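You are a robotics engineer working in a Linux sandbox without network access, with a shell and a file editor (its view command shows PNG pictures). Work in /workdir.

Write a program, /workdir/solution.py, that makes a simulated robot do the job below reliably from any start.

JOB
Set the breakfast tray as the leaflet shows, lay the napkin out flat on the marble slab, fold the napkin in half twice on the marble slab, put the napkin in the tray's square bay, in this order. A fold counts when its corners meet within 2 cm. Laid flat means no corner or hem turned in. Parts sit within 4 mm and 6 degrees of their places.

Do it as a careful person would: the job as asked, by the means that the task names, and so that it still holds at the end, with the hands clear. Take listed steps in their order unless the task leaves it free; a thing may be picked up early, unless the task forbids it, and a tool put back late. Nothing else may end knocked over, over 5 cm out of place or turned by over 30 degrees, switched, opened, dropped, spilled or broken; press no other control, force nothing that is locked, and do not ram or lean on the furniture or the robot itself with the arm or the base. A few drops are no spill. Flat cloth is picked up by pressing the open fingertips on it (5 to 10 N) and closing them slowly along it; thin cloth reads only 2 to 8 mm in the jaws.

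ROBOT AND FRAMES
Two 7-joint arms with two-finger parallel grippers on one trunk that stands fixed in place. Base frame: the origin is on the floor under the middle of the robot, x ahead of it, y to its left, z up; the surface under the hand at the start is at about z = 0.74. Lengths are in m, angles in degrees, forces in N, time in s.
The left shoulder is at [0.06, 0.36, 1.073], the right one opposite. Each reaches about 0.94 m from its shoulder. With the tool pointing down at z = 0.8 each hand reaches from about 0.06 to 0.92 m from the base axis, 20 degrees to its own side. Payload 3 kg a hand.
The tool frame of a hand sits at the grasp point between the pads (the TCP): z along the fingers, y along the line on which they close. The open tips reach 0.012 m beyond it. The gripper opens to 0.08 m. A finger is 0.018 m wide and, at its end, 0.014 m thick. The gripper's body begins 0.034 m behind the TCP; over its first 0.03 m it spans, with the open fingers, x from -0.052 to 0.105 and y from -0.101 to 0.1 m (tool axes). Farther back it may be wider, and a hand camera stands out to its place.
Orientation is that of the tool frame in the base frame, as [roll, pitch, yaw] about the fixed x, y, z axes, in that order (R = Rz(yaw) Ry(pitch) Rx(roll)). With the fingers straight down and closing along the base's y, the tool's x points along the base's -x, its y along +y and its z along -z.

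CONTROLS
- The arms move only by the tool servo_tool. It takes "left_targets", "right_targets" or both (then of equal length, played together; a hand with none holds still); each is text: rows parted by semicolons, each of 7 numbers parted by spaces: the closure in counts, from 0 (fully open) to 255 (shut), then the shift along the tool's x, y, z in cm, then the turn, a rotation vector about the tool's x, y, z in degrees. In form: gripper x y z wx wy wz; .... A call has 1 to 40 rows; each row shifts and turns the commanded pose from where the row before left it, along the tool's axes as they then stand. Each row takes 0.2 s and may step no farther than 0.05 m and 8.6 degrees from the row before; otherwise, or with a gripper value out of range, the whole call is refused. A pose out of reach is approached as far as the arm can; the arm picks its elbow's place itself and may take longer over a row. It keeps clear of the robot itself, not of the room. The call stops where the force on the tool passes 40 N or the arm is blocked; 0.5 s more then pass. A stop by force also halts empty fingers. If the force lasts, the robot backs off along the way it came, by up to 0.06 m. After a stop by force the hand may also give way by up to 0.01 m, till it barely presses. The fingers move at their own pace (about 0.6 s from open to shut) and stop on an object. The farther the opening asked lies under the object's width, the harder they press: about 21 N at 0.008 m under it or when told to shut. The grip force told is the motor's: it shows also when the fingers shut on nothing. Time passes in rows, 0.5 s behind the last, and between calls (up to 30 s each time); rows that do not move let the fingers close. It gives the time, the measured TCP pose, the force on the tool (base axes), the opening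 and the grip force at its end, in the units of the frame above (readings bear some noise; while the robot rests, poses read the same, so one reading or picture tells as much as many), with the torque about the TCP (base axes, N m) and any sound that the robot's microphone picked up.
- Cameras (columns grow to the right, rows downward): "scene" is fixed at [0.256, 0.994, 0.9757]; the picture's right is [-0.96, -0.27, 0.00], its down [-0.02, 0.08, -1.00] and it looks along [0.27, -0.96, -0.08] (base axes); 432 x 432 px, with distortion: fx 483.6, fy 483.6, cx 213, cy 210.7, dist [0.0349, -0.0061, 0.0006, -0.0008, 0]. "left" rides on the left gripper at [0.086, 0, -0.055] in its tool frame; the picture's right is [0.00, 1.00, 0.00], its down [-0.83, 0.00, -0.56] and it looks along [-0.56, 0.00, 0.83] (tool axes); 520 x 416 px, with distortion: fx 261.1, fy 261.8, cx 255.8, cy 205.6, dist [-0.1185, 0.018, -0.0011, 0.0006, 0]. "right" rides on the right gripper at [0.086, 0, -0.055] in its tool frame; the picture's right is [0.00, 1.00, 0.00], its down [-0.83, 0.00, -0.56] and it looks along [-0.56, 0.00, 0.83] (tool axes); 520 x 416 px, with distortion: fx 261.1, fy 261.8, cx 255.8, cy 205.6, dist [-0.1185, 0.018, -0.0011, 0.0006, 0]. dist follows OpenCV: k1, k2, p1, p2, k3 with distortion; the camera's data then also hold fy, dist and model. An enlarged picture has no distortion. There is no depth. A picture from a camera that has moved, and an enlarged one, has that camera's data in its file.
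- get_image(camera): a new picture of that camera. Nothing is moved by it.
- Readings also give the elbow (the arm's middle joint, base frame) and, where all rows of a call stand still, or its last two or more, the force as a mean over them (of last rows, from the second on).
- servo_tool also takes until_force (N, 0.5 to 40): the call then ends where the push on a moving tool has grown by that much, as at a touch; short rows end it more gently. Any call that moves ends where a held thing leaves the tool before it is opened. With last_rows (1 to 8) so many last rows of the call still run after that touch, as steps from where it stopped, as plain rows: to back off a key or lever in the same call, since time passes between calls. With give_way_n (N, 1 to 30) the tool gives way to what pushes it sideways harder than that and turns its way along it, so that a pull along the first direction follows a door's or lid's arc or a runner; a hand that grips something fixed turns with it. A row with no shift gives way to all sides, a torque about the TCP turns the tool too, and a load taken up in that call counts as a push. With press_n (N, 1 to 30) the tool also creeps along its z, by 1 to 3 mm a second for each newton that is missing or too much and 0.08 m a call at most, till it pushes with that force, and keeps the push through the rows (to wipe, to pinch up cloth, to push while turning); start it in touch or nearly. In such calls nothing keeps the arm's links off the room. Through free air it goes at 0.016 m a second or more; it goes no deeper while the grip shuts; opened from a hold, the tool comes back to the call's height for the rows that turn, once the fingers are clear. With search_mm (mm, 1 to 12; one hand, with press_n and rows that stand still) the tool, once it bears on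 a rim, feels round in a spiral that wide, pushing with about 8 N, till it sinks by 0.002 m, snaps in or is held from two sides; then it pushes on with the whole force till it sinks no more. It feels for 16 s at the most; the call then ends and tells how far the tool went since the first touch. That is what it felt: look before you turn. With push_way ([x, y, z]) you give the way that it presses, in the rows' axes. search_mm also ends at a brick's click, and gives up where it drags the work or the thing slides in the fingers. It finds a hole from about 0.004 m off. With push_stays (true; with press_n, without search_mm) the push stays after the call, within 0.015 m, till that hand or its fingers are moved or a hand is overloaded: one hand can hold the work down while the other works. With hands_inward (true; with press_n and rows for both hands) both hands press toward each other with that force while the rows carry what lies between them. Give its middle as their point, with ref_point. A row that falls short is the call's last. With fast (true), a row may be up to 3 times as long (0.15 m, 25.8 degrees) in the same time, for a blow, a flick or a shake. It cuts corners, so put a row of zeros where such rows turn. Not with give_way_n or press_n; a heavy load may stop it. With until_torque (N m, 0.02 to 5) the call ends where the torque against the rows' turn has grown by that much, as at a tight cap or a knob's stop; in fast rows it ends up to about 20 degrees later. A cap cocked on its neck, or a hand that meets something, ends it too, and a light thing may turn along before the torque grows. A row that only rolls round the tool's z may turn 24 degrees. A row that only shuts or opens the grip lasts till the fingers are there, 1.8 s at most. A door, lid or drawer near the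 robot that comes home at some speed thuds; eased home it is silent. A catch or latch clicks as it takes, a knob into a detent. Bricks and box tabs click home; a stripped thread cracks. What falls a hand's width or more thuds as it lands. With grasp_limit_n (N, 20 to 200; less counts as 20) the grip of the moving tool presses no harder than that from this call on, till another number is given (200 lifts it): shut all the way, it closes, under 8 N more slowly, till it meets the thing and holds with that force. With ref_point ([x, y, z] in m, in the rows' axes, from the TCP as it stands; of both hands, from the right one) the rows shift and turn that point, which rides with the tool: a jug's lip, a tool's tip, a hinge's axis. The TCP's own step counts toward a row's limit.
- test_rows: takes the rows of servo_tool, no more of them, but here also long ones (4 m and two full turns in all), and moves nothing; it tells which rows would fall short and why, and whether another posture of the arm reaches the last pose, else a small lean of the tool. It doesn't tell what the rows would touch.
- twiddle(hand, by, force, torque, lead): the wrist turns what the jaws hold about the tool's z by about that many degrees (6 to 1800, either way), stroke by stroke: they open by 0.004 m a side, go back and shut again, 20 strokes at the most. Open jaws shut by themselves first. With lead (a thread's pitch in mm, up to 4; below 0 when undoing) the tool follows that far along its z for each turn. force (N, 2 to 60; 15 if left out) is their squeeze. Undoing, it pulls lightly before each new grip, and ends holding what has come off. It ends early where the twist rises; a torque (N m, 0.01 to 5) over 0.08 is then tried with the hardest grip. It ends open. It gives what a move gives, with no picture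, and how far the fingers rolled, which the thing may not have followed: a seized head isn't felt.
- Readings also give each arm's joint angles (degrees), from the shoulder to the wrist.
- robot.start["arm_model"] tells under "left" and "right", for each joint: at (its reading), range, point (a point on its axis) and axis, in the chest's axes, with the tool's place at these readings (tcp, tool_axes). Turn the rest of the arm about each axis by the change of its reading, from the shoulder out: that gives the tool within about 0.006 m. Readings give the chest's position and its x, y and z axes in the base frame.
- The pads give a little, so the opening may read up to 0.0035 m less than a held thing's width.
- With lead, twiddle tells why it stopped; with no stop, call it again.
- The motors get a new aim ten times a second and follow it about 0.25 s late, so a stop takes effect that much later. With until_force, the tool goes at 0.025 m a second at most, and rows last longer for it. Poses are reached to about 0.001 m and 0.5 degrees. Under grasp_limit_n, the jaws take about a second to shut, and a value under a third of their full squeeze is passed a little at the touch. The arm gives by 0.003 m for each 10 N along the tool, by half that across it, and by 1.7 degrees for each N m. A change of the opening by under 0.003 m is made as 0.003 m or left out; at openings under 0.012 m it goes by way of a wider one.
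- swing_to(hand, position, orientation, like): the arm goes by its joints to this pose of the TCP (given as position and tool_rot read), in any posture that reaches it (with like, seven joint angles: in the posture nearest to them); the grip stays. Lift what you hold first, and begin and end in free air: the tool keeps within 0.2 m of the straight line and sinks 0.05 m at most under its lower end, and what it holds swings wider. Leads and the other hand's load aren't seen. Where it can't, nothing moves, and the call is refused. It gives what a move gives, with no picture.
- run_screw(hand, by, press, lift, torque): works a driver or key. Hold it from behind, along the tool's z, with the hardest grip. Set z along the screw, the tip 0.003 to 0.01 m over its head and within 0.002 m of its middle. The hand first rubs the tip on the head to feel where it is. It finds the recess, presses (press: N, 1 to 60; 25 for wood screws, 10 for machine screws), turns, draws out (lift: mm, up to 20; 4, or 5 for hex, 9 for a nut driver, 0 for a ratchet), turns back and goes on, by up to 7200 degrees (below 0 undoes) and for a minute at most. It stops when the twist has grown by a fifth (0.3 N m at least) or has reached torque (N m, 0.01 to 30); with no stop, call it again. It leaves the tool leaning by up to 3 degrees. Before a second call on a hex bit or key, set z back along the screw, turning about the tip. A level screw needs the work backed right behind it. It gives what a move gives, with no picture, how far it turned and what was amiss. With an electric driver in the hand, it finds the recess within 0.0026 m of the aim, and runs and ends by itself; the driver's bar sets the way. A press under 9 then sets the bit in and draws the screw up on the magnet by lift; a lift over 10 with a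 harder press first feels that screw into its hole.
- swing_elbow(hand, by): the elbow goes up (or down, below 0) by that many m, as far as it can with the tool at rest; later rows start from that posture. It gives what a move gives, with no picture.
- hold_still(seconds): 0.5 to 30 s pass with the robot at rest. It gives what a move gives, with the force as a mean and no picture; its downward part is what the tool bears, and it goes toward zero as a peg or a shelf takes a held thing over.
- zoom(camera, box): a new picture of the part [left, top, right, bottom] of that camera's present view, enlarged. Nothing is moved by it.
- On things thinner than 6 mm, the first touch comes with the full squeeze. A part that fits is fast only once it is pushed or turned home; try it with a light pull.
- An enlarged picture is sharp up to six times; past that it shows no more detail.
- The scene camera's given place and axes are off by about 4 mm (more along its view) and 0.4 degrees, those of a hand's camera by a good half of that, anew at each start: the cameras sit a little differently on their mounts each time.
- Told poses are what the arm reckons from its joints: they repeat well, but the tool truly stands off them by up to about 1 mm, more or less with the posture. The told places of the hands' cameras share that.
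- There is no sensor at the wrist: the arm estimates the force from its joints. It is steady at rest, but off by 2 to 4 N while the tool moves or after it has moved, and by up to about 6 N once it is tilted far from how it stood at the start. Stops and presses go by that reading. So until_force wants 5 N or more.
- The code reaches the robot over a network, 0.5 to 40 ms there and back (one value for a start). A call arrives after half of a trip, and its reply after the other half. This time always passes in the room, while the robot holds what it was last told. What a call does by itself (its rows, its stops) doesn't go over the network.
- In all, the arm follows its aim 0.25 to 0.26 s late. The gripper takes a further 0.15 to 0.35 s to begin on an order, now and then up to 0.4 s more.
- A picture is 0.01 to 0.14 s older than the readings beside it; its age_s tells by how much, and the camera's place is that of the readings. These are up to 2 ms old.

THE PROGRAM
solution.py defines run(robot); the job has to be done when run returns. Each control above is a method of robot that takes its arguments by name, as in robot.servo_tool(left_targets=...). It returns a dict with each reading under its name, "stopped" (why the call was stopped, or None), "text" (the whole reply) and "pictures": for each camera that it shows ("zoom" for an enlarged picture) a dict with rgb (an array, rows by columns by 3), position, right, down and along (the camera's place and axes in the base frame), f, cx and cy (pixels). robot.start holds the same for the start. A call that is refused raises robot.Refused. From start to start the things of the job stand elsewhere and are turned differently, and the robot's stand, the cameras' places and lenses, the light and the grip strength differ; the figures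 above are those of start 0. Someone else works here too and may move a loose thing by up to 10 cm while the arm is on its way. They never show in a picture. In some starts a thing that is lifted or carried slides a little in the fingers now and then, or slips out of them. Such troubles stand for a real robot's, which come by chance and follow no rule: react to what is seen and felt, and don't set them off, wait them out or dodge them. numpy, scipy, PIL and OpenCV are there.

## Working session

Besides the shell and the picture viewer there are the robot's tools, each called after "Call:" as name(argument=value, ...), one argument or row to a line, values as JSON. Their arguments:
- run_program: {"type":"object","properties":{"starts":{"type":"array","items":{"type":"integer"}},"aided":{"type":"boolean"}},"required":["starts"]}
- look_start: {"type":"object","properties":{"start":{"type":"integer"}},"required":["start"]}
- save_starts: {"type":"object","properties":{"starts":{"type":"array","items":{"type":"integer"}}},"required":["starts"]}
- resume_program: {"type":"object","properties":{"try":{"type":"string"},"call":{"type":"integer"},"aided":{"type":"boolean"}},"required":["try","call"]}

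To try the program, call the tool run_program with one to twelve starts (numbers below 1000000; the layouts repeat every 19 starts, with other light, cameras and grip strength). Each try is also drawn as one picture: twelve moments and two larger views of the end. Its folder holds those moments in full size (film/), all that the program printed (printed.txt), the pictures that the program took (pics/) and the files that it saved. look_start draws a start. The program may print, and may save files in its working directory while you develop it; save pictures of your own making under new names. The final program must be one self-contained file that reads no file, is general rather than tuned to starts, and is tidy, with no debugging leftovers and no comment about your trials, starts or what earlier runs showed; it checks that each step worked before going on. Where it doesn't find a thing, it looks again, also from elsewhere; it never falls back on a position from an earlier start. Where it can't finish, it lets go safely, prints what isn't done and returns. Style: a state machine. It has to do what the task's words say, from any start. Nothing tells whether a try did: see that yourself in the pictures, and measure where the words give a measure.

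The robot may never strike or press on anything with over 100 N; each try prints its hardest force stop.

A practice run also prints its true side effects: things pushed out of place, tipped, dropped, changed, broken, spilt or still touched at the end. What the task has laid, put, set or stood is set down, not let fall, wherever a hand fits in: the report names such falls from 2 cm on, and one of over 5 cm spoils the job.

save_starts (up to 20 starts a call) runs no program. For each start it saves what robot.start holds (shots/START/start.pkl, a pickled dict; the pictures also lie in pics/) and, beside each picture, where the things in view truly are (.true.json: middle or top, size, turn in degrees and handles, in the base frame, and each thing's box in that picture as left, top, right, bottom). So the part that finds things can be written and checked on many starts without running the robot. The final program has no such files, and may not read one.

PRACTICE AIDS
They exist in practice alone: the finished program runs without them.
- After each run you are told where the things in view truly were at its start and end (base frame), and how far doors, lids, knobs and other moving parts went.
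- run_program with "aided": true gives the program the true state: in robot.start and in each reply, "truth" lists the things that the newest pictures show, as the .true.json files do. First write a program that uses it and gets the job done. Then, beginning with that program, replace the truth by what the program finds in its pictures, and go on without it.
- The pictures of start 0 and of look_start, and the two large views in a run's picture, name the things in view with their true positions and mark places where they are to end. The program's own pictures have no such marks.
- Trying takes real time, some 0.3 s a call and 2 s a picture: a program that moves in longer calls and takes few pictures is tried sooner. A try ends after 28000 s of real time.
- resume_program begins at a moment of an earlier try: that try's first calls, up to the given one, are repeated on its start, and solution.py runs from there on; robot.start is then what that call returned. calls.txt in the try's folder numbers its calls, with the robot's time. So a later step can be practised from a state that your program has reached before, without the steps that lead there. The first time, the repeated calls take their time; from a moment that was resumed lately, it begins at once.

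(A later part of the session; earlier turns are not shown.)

```bash
cd /workdir; wc -l src/*.py solution.py; for f in src/*.py; do awk -v f=$f 'length>120 && $0 !~ /#dev$/ {print f": "FNR": "$0}' $f; done; cat dev/build.py; cat dev/lint.py; cat dev/ed.py
```

```text
   383 src/10_base.py
    69 src/20_calib.py
   105 src/25_outlines.py
   214 src/30_parts.py
   207 src/40_room.py
   415 src/50_tray.py
   132 src/55_fallen.py
   173 src/60_cloth.py
   753 src/70_napkin.py
   286 src/90_job.py
  2679 solution.py
  5416 total
src/10_base.py: 316:             self.reading = self.robot.swing_to(hand=hand, position=goal[:3].tolist(), orientation=rot.tolist(), like=like)
src/25_outlines.py: 89:         scores = [outline_score(views, edges, frames[i:i + 2000], max(0.8 * step, 0.0007))[0] for i in range(0, len(frames), 2000)]
src/30_parts.py: 133:                 total += (contrast[seen].mean() + weakest) / 2 * self.colour_match(view, points, normals, foot[None], axis)[0]
src/30_parts.py: 171:         scores = np.concatenate([self.score(views, *self.foot_and_axis(some), 0.0035) for some in np.array_split(lies, 8)])
src/30_parts.py: 207:     "beaker": Shape([(22, 0), (22.7, 1.5), (27.1, 65.5), (26, 66)], [(23.6, 66)], (-0.42, -0.4, -1.1), (0.15, 0.12, 0.6)),
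src/40_room.py: 137:             found.append((cost, [track[0], *track, track[-1], goal] if track[0, 2] > start[2] + 0.004 else [*track[1:], goal]))
src/50_tray.py: 117:         """Makes sure of the tray's place from over a seat. Where it has been moved, it is found again before all else."""
src/50_tray.py: 186:                 found.append((np.log(clearance / 0.022) - twist / 300 - (abs(pitch) + 2 * abs(lean)) / 40 - 1.2 * strain, p))
src/50_tray.py: 205:             path = [shifted(plan.take, dz=0.1), plan.take, shifted(plan.take, dz=0.05), shifted(plan.put, dz=0.05), plan.put]
src/50_tray.py: 212:         """Free places that both hands reach, the first of them near the part's way from there and off the table's edge."""
src/50_tray.py: 219:         cost += 0.5 * (norm(spots - start[:2]) + norm(spots - room.tray[:2])) + 2 * np.maximum(room.slab[0] - 0.09 - spots[:, 0], 0)
src/55_fallen.py: 73:         stances = ((0, 55), (0, 50), (0, 45), (180, -25), (180, -20)) if upright else itertools.product((0, 180), (0, 20, -20, 40))
src/55_fallen.py: 81:                 puts = [self.setter.upright_at(pose(spot, 0, yaw), grip, spot) for spot in spots for yaw in range(-210, 211, 30)]
src/60_cloth.py: 76:     """The corner as told by the checks on that part of its own layer, which holds also where its tip is bent or other layers show."""
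src/60_cloth.py: 78:     frame, score = fit_patch(view, points, gingham(points, corner.kind, 0.004), np.ones(len(points)), corner.frame, shift, turn, z)
src/60_cloth.py: 91:     _, evenness = fit_patch(view, face, gingham(face, corner.kind, 0.005), np.ones(len(face)), frame, 0.004, 4, CLOTH + 0.004)
src/60_cloth.py: 99:     return Corner(np.append(to_world(sheet.frame, signs * sheet.size / 2), sheet.frame[2] + bearing(-signs) - 45), None, 0)
src/60_cloth.py: 162:     """The places to take the napkin by: its open corners, and places on its rim, scored by how like a corner they are."""
src/60_cloth.py: 168:         likeness = max([0.5] + [c.score - norm(c.frame[:2] - place) for c in corners if norm(c.frame[:2] - place) < 0.03])
src/70_napkin.py: 28:     """The yaw at which to take that hand's corner for the jaws to come square to the hem as it hangs between the hands."""
src/70_napkin.py: 44:         poses[hand] = pose(place, TABLE + z, frame[2] - 90 * s, 0, lean * unit(frame[2]) + outward * unit(frame[2] + 90 * s))
src/70_napkin.py: 91:         """Where an end has to lie for the fingers to get under it. Of two loose layers, the lower one may be shorter."""
src/70_napkin.py: 115:         return to_world(self.room.slab, make_grid((TABLE_EDGE + 0.003, -0.5), (self.leaflet_foot() + 0.03, 0.34), 0.0015))
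src/70_napkin.py: 156:         corner = max((fit_corner(self.view, guess._replace(kind=kind), 0.014, 8) for kind in KINDS), key=lambda c: c.score)
src/70_napkin.py: 188:             return {hand: sheet_corner(sheet, True, hand)._replace(kind=kind[::-1]) for hand, kind in self.kinds.items()}
src/70_napkin.py: 344:         stopped = arms.move(hand, pose(via, z, first[3]), pose(beyond, z, yaw + turn / 2), step=0.008, turn=4, press_n=4, settle=1)
src/70_napkin.py: 365:         self.drag(sheet.frame - half_turn, self.place(TABLE_EDGE + 0.03 + sheet.size[1] / 2, self.line) + half_turn, 0.13)
src/70_napkin.py: 389:         """Slides the napkin till the noted end sticks out over the table's edge: by its middle where it has to be turned.
src/70_napkin.py: 391:         An end that droops cannot be pushed back. So a turn stops short, and what is too far out is first pulled well in.
src/70_napkin.py: 405:         """The poses at the noted end that have the lower fingertips that far out from the table's edge and that far over it."""
src/70_napkin.py: 406:         places = self.end_places(*((0.022, 0.012) if self.folds == 1 else (0.016 if len(hands) == 2 else self.end.width / 2,) * 2))
src/70_napkin.py: 431:         stopped = arms.move_both(paths(stages[0]), step=0.03) or arms.move_both(paths(*stages[1:]), step=0.006, settle=1)
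src/70_napkin.py: 467:         """Takes the napkin by a corner, where a close look shows that, or by a place on its rim, each time deeper in."""
src/70_napkin.py: 512:         """Takes the napkin by the best grip alone and draws it out. Where no grip has room, as in the bay, it takes the middle."""
src/70_napkin.py: 573:                         self.abreast(-0.2, 0.15, half), self.abreast(-0.05, 0.06, half, -45), self.abreast(end - 0.04, 0.035, half, 0))
src/70_napkin.py: 598:                     arms.move_fingers({hand: at_height(end, arms.aim[hand][2])}, opening, round(opening / 0.006), press_n=4)
src/70_napkin.py: 661:         deeper = {hand: (1, 0.3)[folds] * (TABLE_EDGE - OVERHANG - place[0]) for hand, place in self.end_places().items()}
src/70_napkin.py: 669:                 goals = {hand: side_by_side(ahead(end, -back - deeper[hand]), z + 0.003 * folds, half, lean)[hand] for hand in HANDS}
src/70_napkin.py: 686:             corners = {hand: c._replace(frame=c.frame + lift(drawn[hand] * unit(heading), 0)) for hand, c in corners.items()}
src/70_napkin.py: 708:                 seen["left"] = seen["left"]._replace(frame=np.append(to_world(tips.frame, (-0.003, -0.002)), tips.frame[2]))
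src/70_napkin.py: 723:             turning.append(pose(place, TABLE + 0.02 + 0.012 * share, heading + 90, 0, SCOOP_LEAN * max(1 - 2 * share, 0) * unit(room.slab[2])))
src/70_napkin.py: 727:                    for x, y, z in ((0.01, 0.2, 0.05), (0.003, 0.14, 0.075), (0, 0.04, 0.075), (0, -0.01, 0.055), (0, -0.05, 0.042))]
src/90_job.py: 90:             undone += ["lay the napkin flat and fold it once", "fold it a second time", "put it in the bay"][self.napkin.folds or 0:]
src/90_job.py: 202:             if not (self.tries[State.SMOOTH] and napkin.lies_flat(FULLY_OUT if self.tries[State.SMOOTH] < 2 else WELL_OUT)):
import glob,sys,re
parts=[open(f).read().rstrip()+'\n' for f in sorted(glob.glob('/workdir/src/*.py'))]
src='\n\n'.join(parts)
if 'final' in sys.argv:
    src=''.join(l for l in src.splitlines(True) if not l.rstrip().endswith('#dev'))
else:
    for extra in sys.argv[1:]: src+='\n\n'+open(extra).read()
    src+='\n\n'+open('/workdir/dev/devlog.py').read()
compile(src,'solution.py','exec')
open('/workdir/solution.py','w').write(src)
print(len(src.splitlines()),'lines')
import ast,builtins,sys
t=ast.parse(open('/workdir/solution.py').read())
names=set(dir(builtins))
for n in ast.walk(t):
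    if isinstance(n,(ast.FunctionDef,ast.ClassDef)): names.add(n.name)
    elif isinstance(n,ast.Name) and not isinstance(n.ctx,ast.Load): names.add(n.id)
    elif isinstance(n,ast.arg): names.add(n.arg)
    elif isinstance(n,ast.alias): names.add((n.asname or n.name).split('.')[0])
    elif isinstance(n,ast.ExceptHandler) and n.name: names.add(n.name)
print('undefined',{n.id for n in ast.walk(t) if isinstance(n,ast.Name) and n.id not in names})
defs={n.name for n in ast.walk(t) if isinstance(n,ast.FunctionDef)}|{x.id for n in t.body if isinstance(n,ast.Assign) for x in ast.walk(n) if isinstance(x,ast.Name) and isinstance(x.ctx,ast.Store)}
used={n.attr for n in ast.walk(t) if isinstance(n,ast.Attribute)}|{n.id for n in ast.walk(t) if isinstance(n,ast.Name) and isinstance(n.ctx,ast.Load)}
print('unused',defs-used)
stored={n.attr for n in ast.walk(t) if isinstance(n,ast.Attribute) and not isinstance(n.ctx,ast.Load)}|names
print('attrs',{n.attr for n in ast.walk(t) if isinstance(n,ast.Attribute) and ast.unparse(n.value).split('.')[-1] in('self','arms','room','cell','napkin','setter','State') and n.attr not in stored})
def sub(f,a,b,n=1):
    f='/workdir/src/'+f
    s=open(f).read(); assert a in s,(f,a); open(f,'w').write(s.replace(a,b,n))
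def between(f,a,b,new):
    f='/workdir/src/'+f
    s=open(f).read(); i=s.index(a); j=s.index(b,i) if b else len(s); open(f,'w').write(s[:i]+new+s[j:])
```

```bash
cd /workdir; cat src/10_base.py src/20_calib.py src/25_outlines.py
```

```text
"""Sets the breakfast tray, lays the napkin flat, folds it twice and puts it in the tray's bay."""
import collections
import contextlib
import copy
import enum
import itertools

import cv2
import numpy as np
from scipy import ndimage, optimize
from scipy.spatial.transform import Rotation

TABLE = 0.74
UP = np.array([0.0, 0.0, 1.0])
HANDS = ("left", "right")
SIDE = {"left": 1, "right": -1}
OTHER = {"left": "right", "right": "left"}
SHOULDER = {"left": np.array([0.06, 0.36]), "right": np.array([0.06, -0.36])}
WRIST_RANGE = {"left": (-195, 105), "right": (-105, 195)}
OPEN = 0.08
TIP = 0.012
CAMERA_AT = np.array([0.0855, 0.0, -0.054])
CAMERA_PITCH = 34.0


class Trouble(Exception):
    """A step did not work out."""


# ---------------------------------------------------------------- geometry

def unit(degrees):
    a = np.radians(degrees)
    return np.stack([np.cos(a), np.sin(a)], -1)


def bearing(v):
    v = np.asarray(v)
    return np.degrees(np.arctan2(v[..., 1], v[..., 0]))


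def wrap(degrees, period=360.0):
    return (degrees + period / 2) % period - period / 2


def norm(v):
    return np.linalg.norm(v, axis=-1)


def lift(xy, z):
    xy = np.asarray(xy, float)[..., :2]
    return np.concatenate([xy, np.broadcast_to(z, xy.shape[:-1])[..., None]], -1)


def to_world(frame, points):
    """Points given in a planar frame (x, y, heading) as points of the base frame."""
    points = np.array(points, float)
    points[..., :2] = frame[:2] + points[..., :1] * unit(frame[2]) + points[..., 1:2] * unit(frame[2] + 90)
    return points


def to_frame(frame, points):
    points = np.array(points, float)
    d = points[..., :2] - frame[:2]
    points[..., :2] = np.stack([d @ unit(frame[2]), d @ unit(frame[2] + 90)], -1)
    return points


def pose(xy, z, yaw, pitch=0.0, lean=(0.0, 0.0)):
    """A tool pose as (x, y, z, yaw, tilt about x, tilt about y).

    Yaw is the way the camera faces. Pitch tilts the wrist that way, about the closing line; lean tilts it
    toward a direction of the base frame, by the vector's length in degrees.
    """
    toward = pitch * unit(yaw) + lean
    return np.array([xy[0], xy[1], z, yaw, -toward[1], toward[0]], float)


def shifted(p, dx=0.0, dy=0.0, dz=0.0):
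    return p + [dx, dy, dz, 0, 0, 0]


def at_height(p, z):
    return shifted(p, dz=z - p[2])


def axes(p):
    tilt = Rotation.from_rotvec([p[4], p[5], 0], degrees=True)
    return (tilt * Rotation.from_euler("z", p[3], degrees=True)).as_matrix() @ np.diag([-1.0, 1.0, -1.0])


def pose_from(position, rot, near_yaw):
    matrix = Rotation.from_euler("xyz", rot, degrees=True).as_matrix()
    up = -matrix[:, 2]
    axis = np.cross([0, 0, 1], up)
    tilt = axis / max(norm(axis), 1e-9) * np.arccos(np.clip(up[2], -1, 1))
    yaw = bearing(-(Rotation.from_rotvec(-tilt).as_matrix() @ matrix)[:, 0])
    return np.array([*position, near_yaw + wrap(yaw - near_yaw), *np.degrees(tilt[:2])])


def viewpoint(target, distance, yaw, slant=0.0):
    """The pose whose camera looks at a table point from that far, slanted from straight down."""
    p = pose((0, 0), 0, yaw, CAMERA_PITCH - slant)
    back = np.array([*(-np.sin(np.radians(slant)) * unit(yaw)), np.cos(np.radians(slant))])
    p[:3] = lift(target, TABLE) + distance * back - axes(p) @ CAMERA_AT
    return p


def wrist_allows(hand, p):
    low, high = WRIST_RANGE[hand]
    return low <= p[3] - bearing(p[:2] - SHOULDER[hand]) <= high


# ---------------------------------------------------------------- pictures

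def box_points(x, y, z):
    return np.array([[a, b, c] for a in x for b in y for c in z])


class View:
    """A picture of a hand camera with its place, corrected by that camera's calibration.

    Its tones are the logs of red over green and of green over blue, both zero on marble, and of the brightness.
    """

    def __init__(self, picture, tool, opening, correction, white):
        self.rgb, self.white = picture["rgb"], white
        self.size = np.array(self.rgb.shape[1::-1])
        self.focal = np.array([picture["f"], picture.get("fy", picture["f"])])
        self.middle = np.array([picture["cx"], picture["cy"]])
        self.dist = np.array(picture.get("dist", np.zeros(5)), float)
        self.told_position = np.array(picture["position"], float)
        self.told_axes = np.array([picture["right"], picture["down"], picture["along"]], float).T
        self.tool, self.opening, self.floor = tool, opening, 0.0
        self.correct(correction)
        self.free = self._unhidden()
        log = np.log(cv2.GaussianBlur(self.rgb.astype(np.float32), (0, 0), 0.9) + 8)
        red, green, blue = np.moveaxis(log, -1, 0)
        self.tones = np.float32(np.stack([red - green - white[0], green - blue - white[1], log.mean(-1)], -1))

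    def correct(self, correction):
        """Applies a shift and a turn of the camera on its mount, and a shift in the base frame."""
        self.correction = correction
        self.position = self.told_position + self.told_axes @ correction[:3] + correction[6:]
        self.axes = self.told_axes @ Rotation.from_rotvec(correction[3:6]).as_matrix()

    def project(self, points):
        d = np.float32((np.asarray(points) - self.position) @ self.axes)
        depth = np.maximum(d[..., 2], 1e-3)
        x, y = np.clip(d[..., 0] / depth, -2, 2), np.clip(d[..., 1] / depth, -2, 2)
        k1, k2, p1, p2, _ = self.dist.tolist()
        r2 = x * x + y * y
        k = 1 + k1 * r2 + k2 * r2 * r2
        bent = [x * k + 2 * p1 * x * y + p2 * (r2 + 2 * x * x), y * k + p1 * (r2 + 2 * y * y) + 2 * p2 * x * y]
        return np.stack(bent, -1) * self.focal + self.middle

    def ground(self, pixels, z=TABLE):
        """Where the rays of these pixels meet the level z."""
        flat = ((np.asarray(pixels, float) - self.middle) / self.focal).reshape(-1, 1, 2)
        rays = lift(cv2.undistortPoints(flat, np.eye(3), self.dist)[:, 0], 1.0) @ self.axes.T
        return (self.position + rays * ((z - self.position[2]) / rays[:, 2:]))[:, :2]

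    def _unhidden(self):
        """The pixels that the hand's own fingers and body leave free."""
        free = np.ones(self.rgb.shape[:2], np.uint8)
        gap = self.opening / 2
        blocks = [box_points((-0.03, 0.022), (y, y + 0.04), (-0.04, -0.032)) for y in np.arange(-0.1, 0.09, 0.04)]
        for s in (-1, 1):
            pad = box_points((-0.011, 0.011), (s * (gap - 0.002), s * (gap + 0.016)), (-0.009, 0.014))
            root = box_points((-0.012, 0.012), (s * (gap + 0.004), s * (gap + 0.028)), (-0.04, -0.026))
            blocks += [pad, np.vstack([pad[::2], root])]
        for block in blocks:
            self._hide(free, self.tool[:3] + block @ axes(self.tool).T)
        free[[0, -1]] = free[:, [0, -1]] = 0
        return free

    def _hide(self, free, points):
        cv2.fillConvexPoly(free, cv2.convexHull(np.round(self.project(points)).astype(np.int32)), 0)

    def behind(self, bodies, floor=0.0):
        """The same view without what lies under the floor, or what these bodies, each given by its points, cover."""
        view = copy.copy(self)
        view.free, view.floor = self.free.copy(), floor
        for points in bodies:
            self._hide(view.free, points)
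        return view

    def sample(self, image, pixels, border=cv2.BORDER_REPLICATE):
        flat = np.asarray(pixels, np.float32).reshape(-1, 2)
        padded = np.pad(flat, ((0, -len(flat) % 512), (0, 0))).reshape(-1, 512, 2)
        values = cv2.remap(image, padded, None, cv2.INTER_LINEAR, borderMode=border)
        return values.reshape(-1, *image.shape[2:])[:len(flat)].reshape(*pixels.shape[:-1], *image.shape[2:])

    def sees(self, pixels):
        return self.sample(self.free, pixels, cv2.BORDER_CONSTANT) > 0

    def tones_at(self, points):
        """The tones at these points, and which of the points are in sight."""
        pixels = self.project(points)
        return self.sample(self.tones, pixels), self.sees(pixels) & (points[..., 2] > self.floor)

    def contrast(self, points, normals, reach, sharp=False):
        """How plainly an edge shows across each point, from 0 to 1, and which of the points are in sight.

        With sharp, what goes on changing outside the edge, as in soft shade or in print, does not count.
        """
        weights = np.float32([2.5, 2.0, 1.0])
        (inner, seen), (outer, seen_too) = (self.tones_at(points + s * reach * normals) for s in (-1, 1))
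        step = norm((inner - outer) * weights)
        noise = norm((self.tones_at(points + 3 * reach * normals)[0] - outer) * weights) if sharp else 0.0
        return (step - noise) / (step + noise + 0.15), seen & seen_too


def make_grid(low, high, step):
    x, y = (np.arange(a, b + step / 2, step) for a, b in zip(low, high))
    return np.stack(np.meshgrid(x, y, indexing="ij"), -1)


# ---------------------------------------------------------------- the arms

FELL_SHORT = "it fell short"


def counts(opening):
    return int(round(np.clip(255 * (1 - opening / OPEN), 0, 255)))


class Arms:
    """Moves the hands to poses of the base frame and takes their pictures."""

    def __init__(self, robot):
        self.robot = robot
        self.reading = robot.start
        self.aim = {hand: np.zeros(6) for hand in HANDS}
        self.aim = {hand: self.measured(hand) for hand in HANDS}
        self.closure = {hand: counts(self.opening(hand)) for hand in HANDS}
        self.correction = {hand: np.zeros(9) for hand in HANDS}
        self.white = {hand: np.array([0.11, 0.12]) for hand in HANDS}
        self.lens = {}

    def measured(self, hand):
        return pose_from(self.reading[hand + "_position"], self.reading[hand + "_tool_rot"], self.aim[hand][3])

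    def opening(self, hand):
        return self.reading[hand + "_grip_width"]

    def force(self, hand):
        return np.array(self.reading.get(hand + "_mean force", self.reading[hand + "_force"]))

    def _track(self, paths, step, turn):
        """The poses, row by row, that take each hand through its waypoints in step with the other."""
        tracks = {hand: [self.aim[hand]] for hand in paths}
        for goals in zip(*paths.values()):
            spans = [goal - track[-1] for goal, track in zip(goals, tracks.values())]
            n = max(max(norm(s[:3]) / step, np.hypot(s[3], norm(s[4:])) * 1.15 / turn) for s in spans)
            n = max(1, int(np.ceil(n - 1e-6)))
            for span, track in zip(spans, tracks.values()):
                start = track[-1]
                track += [start + span * (i + 1) / n for i in range(n)]
        return tracks

    def _rows(self, hand, track, closure=None):
        """The rows of a track, in the course of which the fingers go evenly to the closure, if one is given."""
        rows = []
        closures = np.linspace(self.closure[hand], self.closure[hand] if closure is None else closure, len(track))
        for a, b, fingers in zip(track, track[1:], closures[1:]):
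            shift = axes(a).T @ (b[:3] - a[:3]) * 100
            turn = Rotation.from_matrix(axes(a).T @ axes(b)).as_rotvec(degrees=True)
            rows.append(f"{fingers:.0f} " + " ".join(f"{v:.4f}" for v in (*shift, *turn)))
        return rows

    def _servo(self, rows, **options):
        self.reading = self.robot.servo_tool(**{h + "_targets": ";".join(r) for h, r in rows.items()}, **options)
        if "40 N" in (self.reading["stopped"] or ""): print("HARD", self.reading["clock"], options, self.reading["stopped"][:150])  #dev
        return self.reading["stopped"]

    def move_both(self, paths, step=0.045, turn=8.4, settle=0, **options):
        """Runs the waypoints of one hand or both. Tells why the move ended early, or None."""
        tracks = self._track(paths, step, turn)
        tracks = {hand: track + [track[-1]] * settle for hand, track in tracks.items()}
        for first in range(0, len(next(iter(tracks.values()))) - 1, 40):
            part = {hand: track[first:first + 41] for hand, track in tracks.items()}
            stopped = self._servo({hand: self._rows(hand, track) for hand, track in part.items()}, **options)
            for hand, track in part.items():
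                self.aim[hand] = track[-1]
                miss = self.measured(hand) - track[-1]
                if stopped or norm(miss[:3]) > 0.003 or norm(miss[3:]) > 1.5:
                    self.aim[hand] = self.measured(hand)
                if not stopped and (norm(miss[:3]) > 0.012 or norm(miss[3:]) > 5):
                    stopped = FELL_SHORT
                    print("SHORT", hand, miss, track[-1], [l for l in self.reading["text"].split("\n") if "reach" in l or hand + "_joint" in l])  #dev
            if stopped:
                return stopped
        return None

    def move(self, hand, *waypoints, **options):
        return self.move_both({hand: waypoints}, **options)

    def twist(self, hand):
        """How far the upper arm or the forearm is rolled out of the arm's upright plane."""
        return np.abs(self.reading[hand + "_joint angles"])[[2, 4]].max()

    def raise_elbow(self, hand):
        if self.twist(hand) > 25:
            print("  elbow", hand, self.reading[hand + "_joint angles"], self.reading["clock"], end=" ")  #dev
            with contextlib.suppress(self.robot.Refused):
                self.reading = self.robot.swing_elbow(hand=hand, by=0.2)
            print("->", self.reading[hand + "_joint angles"], self.reading["clock"], np.round((self.measured(hand) - self.aim[hand]) * [1000, 1000, 1000, 1, 1, 1], 1))  #dev

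    def swing(self, hand, goal, roll=0.0):
        """Goes to the goal by the joints, into the posture with the elbow upright and the forearm rolled that far."""
        rot = Rotation.from_matrix(axes(goal)).as_euler("xyz", degrees=True)
        s, aside = SIDE[hand], float(bearing(goal[:2] - SHOULDER[hand]))
        like = [-s * aside, 0, 0, 145, roll, 40, s * (float(goal[3]) - aside) - roll]
        try:
            self.reading = self.robot.swing_to(hand=hand, position=goal[:3].tolist(), orientation=rot.tolist(), like=like)
        except self.robot.Refused as refusal:
            raise Trouble(f"the {hand} arm finds no way back") from refusal
        self.aim[hand] = goal.copy()
        self.aim[hand] = self.measured(hand)
        print("  SWING", hand, self.aim[hand], self.reading[hand + "_joint angles"])  #dev

    def home_in(self, hand, goal, tolerance=0.0006):
        """Takes out what a free hand's measured pose still lacks of the goal."""
        for _ in range(3):
            miss = goal - self.measured(hand)
            if norm(miss[:3]) < tolerance and norm(miss[3:]) < 0.6:
                break
            if self.move(hand, self.aim[hand] + miss, settle=1):
                return
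        self.aim[hand] = goal.copy()

    def reaches(self, paths):
        """Whether the arms can follow these waypoints from where they are."""
        if not all(wrist_allows(hand, p) for hand, path in paths.items() for p in path):
            return False
        tracks = self._track(paths, 0.15, 30)
        rows = {hand + "_targets": ";".join(self._rows(hand, track)) for hand, track in tracks.items()}
        try:
            return "fall short" not in self.robot.test_rows(**rows)["text"]
        except self.robot.Refused:
            return False

    def set_opening(self, hand, opening):
        """The opening that the next move goes to."""
        self.closure[hand] = counts(opening)

    def grip(self, hands, *openings, **options):
        """Takes the fingers of these hands through the openings while the arms stand still."""
        for hand in hands:
            self.set_opening(hand, openings[-1])
        return self._servo({hand: [f"{counts(w)} 0 0 0 0 0 0" for w in openings] for hand in hands}, **options)

    def move_fingers(self, goals, opening, steps, **options):
        """Takes the fingers evenly to that opening while their hands move to the goals."""
        rows = {hand: self._rows(hand, np.linspace(self.aim[hand], goal, steps + 1), counts(opening))
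                for hand, goal in goals.items()}
        for hand, goal in goals.items():
            self.set_opening(hand, opening)
            rows[hand] += self._rows(hand, [goal] * 3)
        stopped = self._servo(rows, **options)
        for hand, goal in goals.items():
            self.aim[hand] = self.measured(hand) if stopped or options else goal
        return stopped

    def look(self, hand):
        picture = self.robot.get_image(camera=hand)["pictures"][hand]
        return View(picture, self.measured(hand), self.opening(hand), self.correction[hand], self.white[hand])

    def zoom(self, hand, points):
        """An enlarged picture that takes in these points, as far as the camera sees them."""
        whole = self.lens.get(hand) or self.look(hand)
        self.lens[hand] = whole
        tool = self.measured(hand)
        in_tool = (np.reshape(points, (-1, 3)) - tool[:3]) @ axes(tool)
        pixels = whole.project(whole.tool[:3] + in_tool @ axes(whole.tool).T)
        low, high = np.clip(pixels.min(0), 0, whole.size), np.clip(pixels.max(0), 0, whole.size)
        span = whole.size * np.clip(np.max((high - low) / whole.size), 0.17, 1.0)
        corner = np.clip((low + high - span) / 2, 0, whole.size - span)
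        box = [int(v) for v in (*corner, *(corner + span))]
        picture = self.robot.zoom(camera=hand, box=box)["pictures"]["zoom"]
        return View(picture, tool, self.opening(hand), self.correction[hand], self.white[hand])

# ---------------------------------------------------------------- camera calibration

def redness(tones):
    """High on the napkin's red and pink checks, about zero on marble, wood and paper."""
    return tones[..., 0] - tones[..., 1]


def marble_tint(views, grid):
    """The colour cast of a camera, from its views of the slab."""
    tones = np.concatenate([t[seen] for t, seen in (view.tones_at(lift(grid, TABLE)) for view in views)])
    return views[0].white + np.median(tones[redness(tones) < np.median(redness(tones)) + 0.01, :2], 0)


def vein_matches(views, grid):
    """Pairs of pixels, in two views each, that show the same piece of the marble's veins."""
    half, slack = 20, 9
    plans = []
    for view in views:
        tones, seen = view.tones_at(lift(grid, TABLE))
        grey = tones[..., 2]
        tint = ndimage.gaussian_filter(norm(tones[..., :2] - np.median(tones[seen, :2], 0)), 3)
        usable = ndimage.binary_erosion(seen & (tint < 0.06), iterations=4)
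        plans.append((ndimage.gaussian_filter(grey, 1.0) - ndimage.gaussian_filter(grey, 4), usable))
    matches = []
    for a, b in ((a, b) for a in range(len(views)) for b in range(a)):
        both = ndimage.minimum_filter(plans[a][1] & plans[b][1], 2 * half + 9, mode="constant")
        both[:half + slack] = both[-half - slack:] = both[:, :half + slack] = both[:, -half - slack:] = False
        spots = np.argwhere(both[::16, ::16]) * 16
        found = []
        for i, j in spots:
            r = half + slack
            score = cv2.matchTemplate(plans[b][0][i - r:i + r + 1, j - r:j + r + 1],
                                      plans[a][0][i - half:i + half + 1, j - half:j + half + 1], cv2.TM_CCOEFF_NORMED)
            u, v = np.unravel_index(score.argmax(), score.shape)
            if score[u, v] < 0.65 or not (0 < u < 2 * slack and 0 < v < 2 * slack):
                continue
            near = score[u - 1:u + 2, v - 1:v + 2]
            slope = np.array([near[2, 1] - near[0, 1], near[1, 2] - near[1, 0]]) / 2
            twist = (near[2, 2] + near[0, 0] - near[0, 2] - near[2, 0]) / 4
            bend = -np.array([[near[2, 1] - 2 * near[1, 1] + near[0, 1], twist],
                              [twist, near[1, 2] - 2 * near[1, 1] + near[1, 0]]])
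            if np.linalg.eigvalsh(bend)[0] > 0.015:
                shift = np.array([u, v]) - slack + np.linalg.solve(bend, slope)
                found.append((grid[i, j], grid[i, j] + shift * (grid[1, 0, 0] - grid[0, 0, 0])))
        if found:
            here, there = np.array(found).transpose(1, 0, 2)
            matches.append((views[a], views[a].project(lift(here, TABLE)),
                            views[b], views[b].project(lift(there, TABLE))))
    return matches


def calibrate(views, grid):
    """The shift and turn of a camera on its mount that make its views of the slab agree, or None."""
    spread = np.array([0.003] * 3 + [np.radians(0.3)] * 3)
    to_tool = np.mean([v.tool[:3] + axes(v.tool) @ CAMERA_AT - v.told_position for v in views], 0)
    mount = np.zeros(6)

    def gaps(x):
        for view in views:
            view.correct(np.append(x * spread, to_tool))
        apart = [a.ground(here) - b.ground(there) for a, here, b, there in matches]
        return np.concatenate([np.concatenate(apart).ravel() / 0.0004, x * 2])

    for _ in range(2):
        matches = vein_matches(views, grid)
        if len(matches) < 3 or sum(len(m[1]) for m in matches) < 40:
            return None
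        mount = optimize.least_squares(gaps, mount, loss="soft_l1").x
    return np.append(mount * spread, to_tool) if np.median(np.abs(gaps(mount))) < 1.5 else None
# ---------------------------------------------------------------- finding the slab, the tray and the leaflet

SLAB = np.array([0.41, 0.45])
TRAY = np.array([0.356, 0.222])
DECK, TRAY_FLOOR = 0.7575, 0.747
BAY, BAY_SIDE = np.array([-0.067, 0.0]), 0.206
WELLS = {"egg cup": (0.1228, 0.0, 0.0225), "honey pot": (0.1388, 0.072, 0.0235), "beaker": (0.1388, -0.072, 0.0245),
         "salt shaker": (0.0668, 0.07, 0.0165), "butter pot": (0.0628, 0.0, 0.0185),
         "pepper shaker": (0.0668, -0.07, 0.0165)}
LEAFLET_WIDTH, LEAFLET_DEPTH, LEAFLET_FACE = 0.42, 0.193, 0.3
LEAFLET_RISE = np.array([0.4695, 0.0, 0.883])
BROWNER, PALER, DARKER = (1.5, 3.0, 0.0), (-4.0, -4.0, 0.0), (0.0, 0.0, -3.5)


def line_edges(corners, change, gap, closed=False):
    """Rows of point, outward normal and inward change of tone, along corners that run anticlockwise."""
    corners = np.array(corners, float)
    rows = []
    for a, b in zip(corners, np.roll(corners, -1, 0) if closed else corners[1:]):
        n = max(2, int(norm(b - a) / gap))
        for share in (np.arange(n) + 0.5) / n:
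            rows.append([*(a + share * (b - a)), 0, *unit(bearing(b - a) - 90), 0, *change])
    return np.reshape(rows, (-1, 3, 3))


def rectangle(middle, size):
    return np.add(middle, np.multiply([(-1, -1), (1, -1), (1, 1), (-1, 1)], size) / 2)


def on_level(edges, z):
    return edges + [[0, 0, z], [0, 0, 0], [0, 0, 0]]


def slab_edges():
    far_right, far_left = rectangle((0, 0), SLAB)[1:3] * [0.6, 1]
    near_right, near_left = rectangle((0, 0), SLAB)[[0, 3]]
    return on_level(line_edges([far_left, near_left, near_right, far_right], PALER, 0.015), TABLE)


def tray_edges(gap, filled=()):
    edges = [line_edges(rectangle((0, 0), TRAY - [0.008, 0]), BROWNER, 3 * gap, closed=True),
             line_edges(rectangle(BAY, BAY_SIDE), DARKER, 2 * gap, closed=True)]
    edges[0] = edges[0][np.abs(edges[0][:, 0, 0]) < 0.16]
    for name, (x, y, r) in WELLS.items():
        if name not in filled:
            ring = unit(np.linspace(0, 360, int(2 * np.pi * r / gap), endpoint=False))
            edges.append(np.stack([lift([x, y] + r * ring, 0), lift(ring, 0), lift(0 * ring, DARKER[2])], 1))
    return on_level(np.concatenate(edges), DECK)


def leaflet_edges():
    """The card's sides and the two brown trays that are printed on it, from the middle of its foot."""
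    half = LEAFLET_WIDTH / 2
    edges = np.concatenate([
        line_edges([(0.01, -half), (0.2, -half)], np.negative(DARKER), 0.012),
        line_edges([(0.2, half), (0.01, half)], np.negative(DARKER), 0.012),
        line_edges(rectangle((0.0685, -0.125), (0.104, 0.064)), BROWNER, 0.012, closed=True),
        line_edges([(0.125, 0.0375), (0.0375, 0.0905), (0.016, 0.0095), (0.1065, -0.039)], BROWNER, 0.012)])
    edges[:, :2] = edges[:, :2, :1] * LEAFLET_RISE + edges[:, :2] * [0, 1, 0]
    return on_level(edges, TABLE)


def outline_score(views, edges, frames, reach):
    """How well the edges, at each of these planar frames, agree with the views, and whether enough of them show."""
    forward, left = (lift(unit(frames[:, 2] + turn), 0) for turn in (0, 90))
    placed = edges[None, :, :2] @ np.stack([forward, left, np.broadcast_to(UP, forward.shape)], 1)[:, None]
    points, normals = placed[:, :, 0] + lift(frames, 0)[:, None], placed[:, :, 1]
    total = count = 0
    for view in views:
        (inner, seen), (outer, seen_too) = (view.tones_at(points + s * reach * normals) for s in (-1, 1))
        total += np.sum(np.tanh(np.sum((inner - outer) * edges[:, 2], -1)) * (seen & seen_too), 1)
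        count += np.sum(seen & seen_too, 1)
    enough = min(0.4 * len(edges), 60)
    return total / np.maximum(count, enough), np.minimum(count / enough, 1)


def frames_around(frame, spans, steps):
    ranges = [np.arange(-round(span / step), round(span / step) + 1) * step for span, step in zip(spans, steps)]
    return frame + np.stack(np.meshgrid(*ranges), -1).reshape(-1, 3)


def fit_outline(views, edges, frame, shift, turn, finest=0.001, rivals=0):
    """The planar frame, within that shift and turn of the given one, that suits the views best, and its score.

    So many rivals of the best rough fit are looked into as well, the first of them the given frame.
    """

    def ranked(frames, step):
        scores = [outline_score(views, edges, frames[i:i + 2000], max(0.8 * step, 0.0007))[0] for i in range(0, len(frames), 2000)]
        return frames[np.argsort(-np.concatenate(scores), kind="stable")]

    def refined(guess, step):
        while step > finest:
            step /= 2.2
            steps = np.array([step, step, 400 * step])
            guess = ranked(frames_around(guess, 3 * steps, steps), step)[0]
        return guess, outline_score(views, edges, guess[None], 0.0015)[0][0]

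    rough = min(0.008, shift / 3)
    frames = ranked(frames_around(frame, (shift, shift, turn), (rough, rough, 400 * rough)), rough)
    guesses = [frames[0], frame]
    while len(guesses) <= rivals:
        frames = frames[norm(frames[:, :2] - frames[0, :2]) > 0.025]
        guesses.append(frames[0])
    return max((refined(guess, rough) for guess in guesses[:rivals + 1]), key=lambda fit: fit[1])
```

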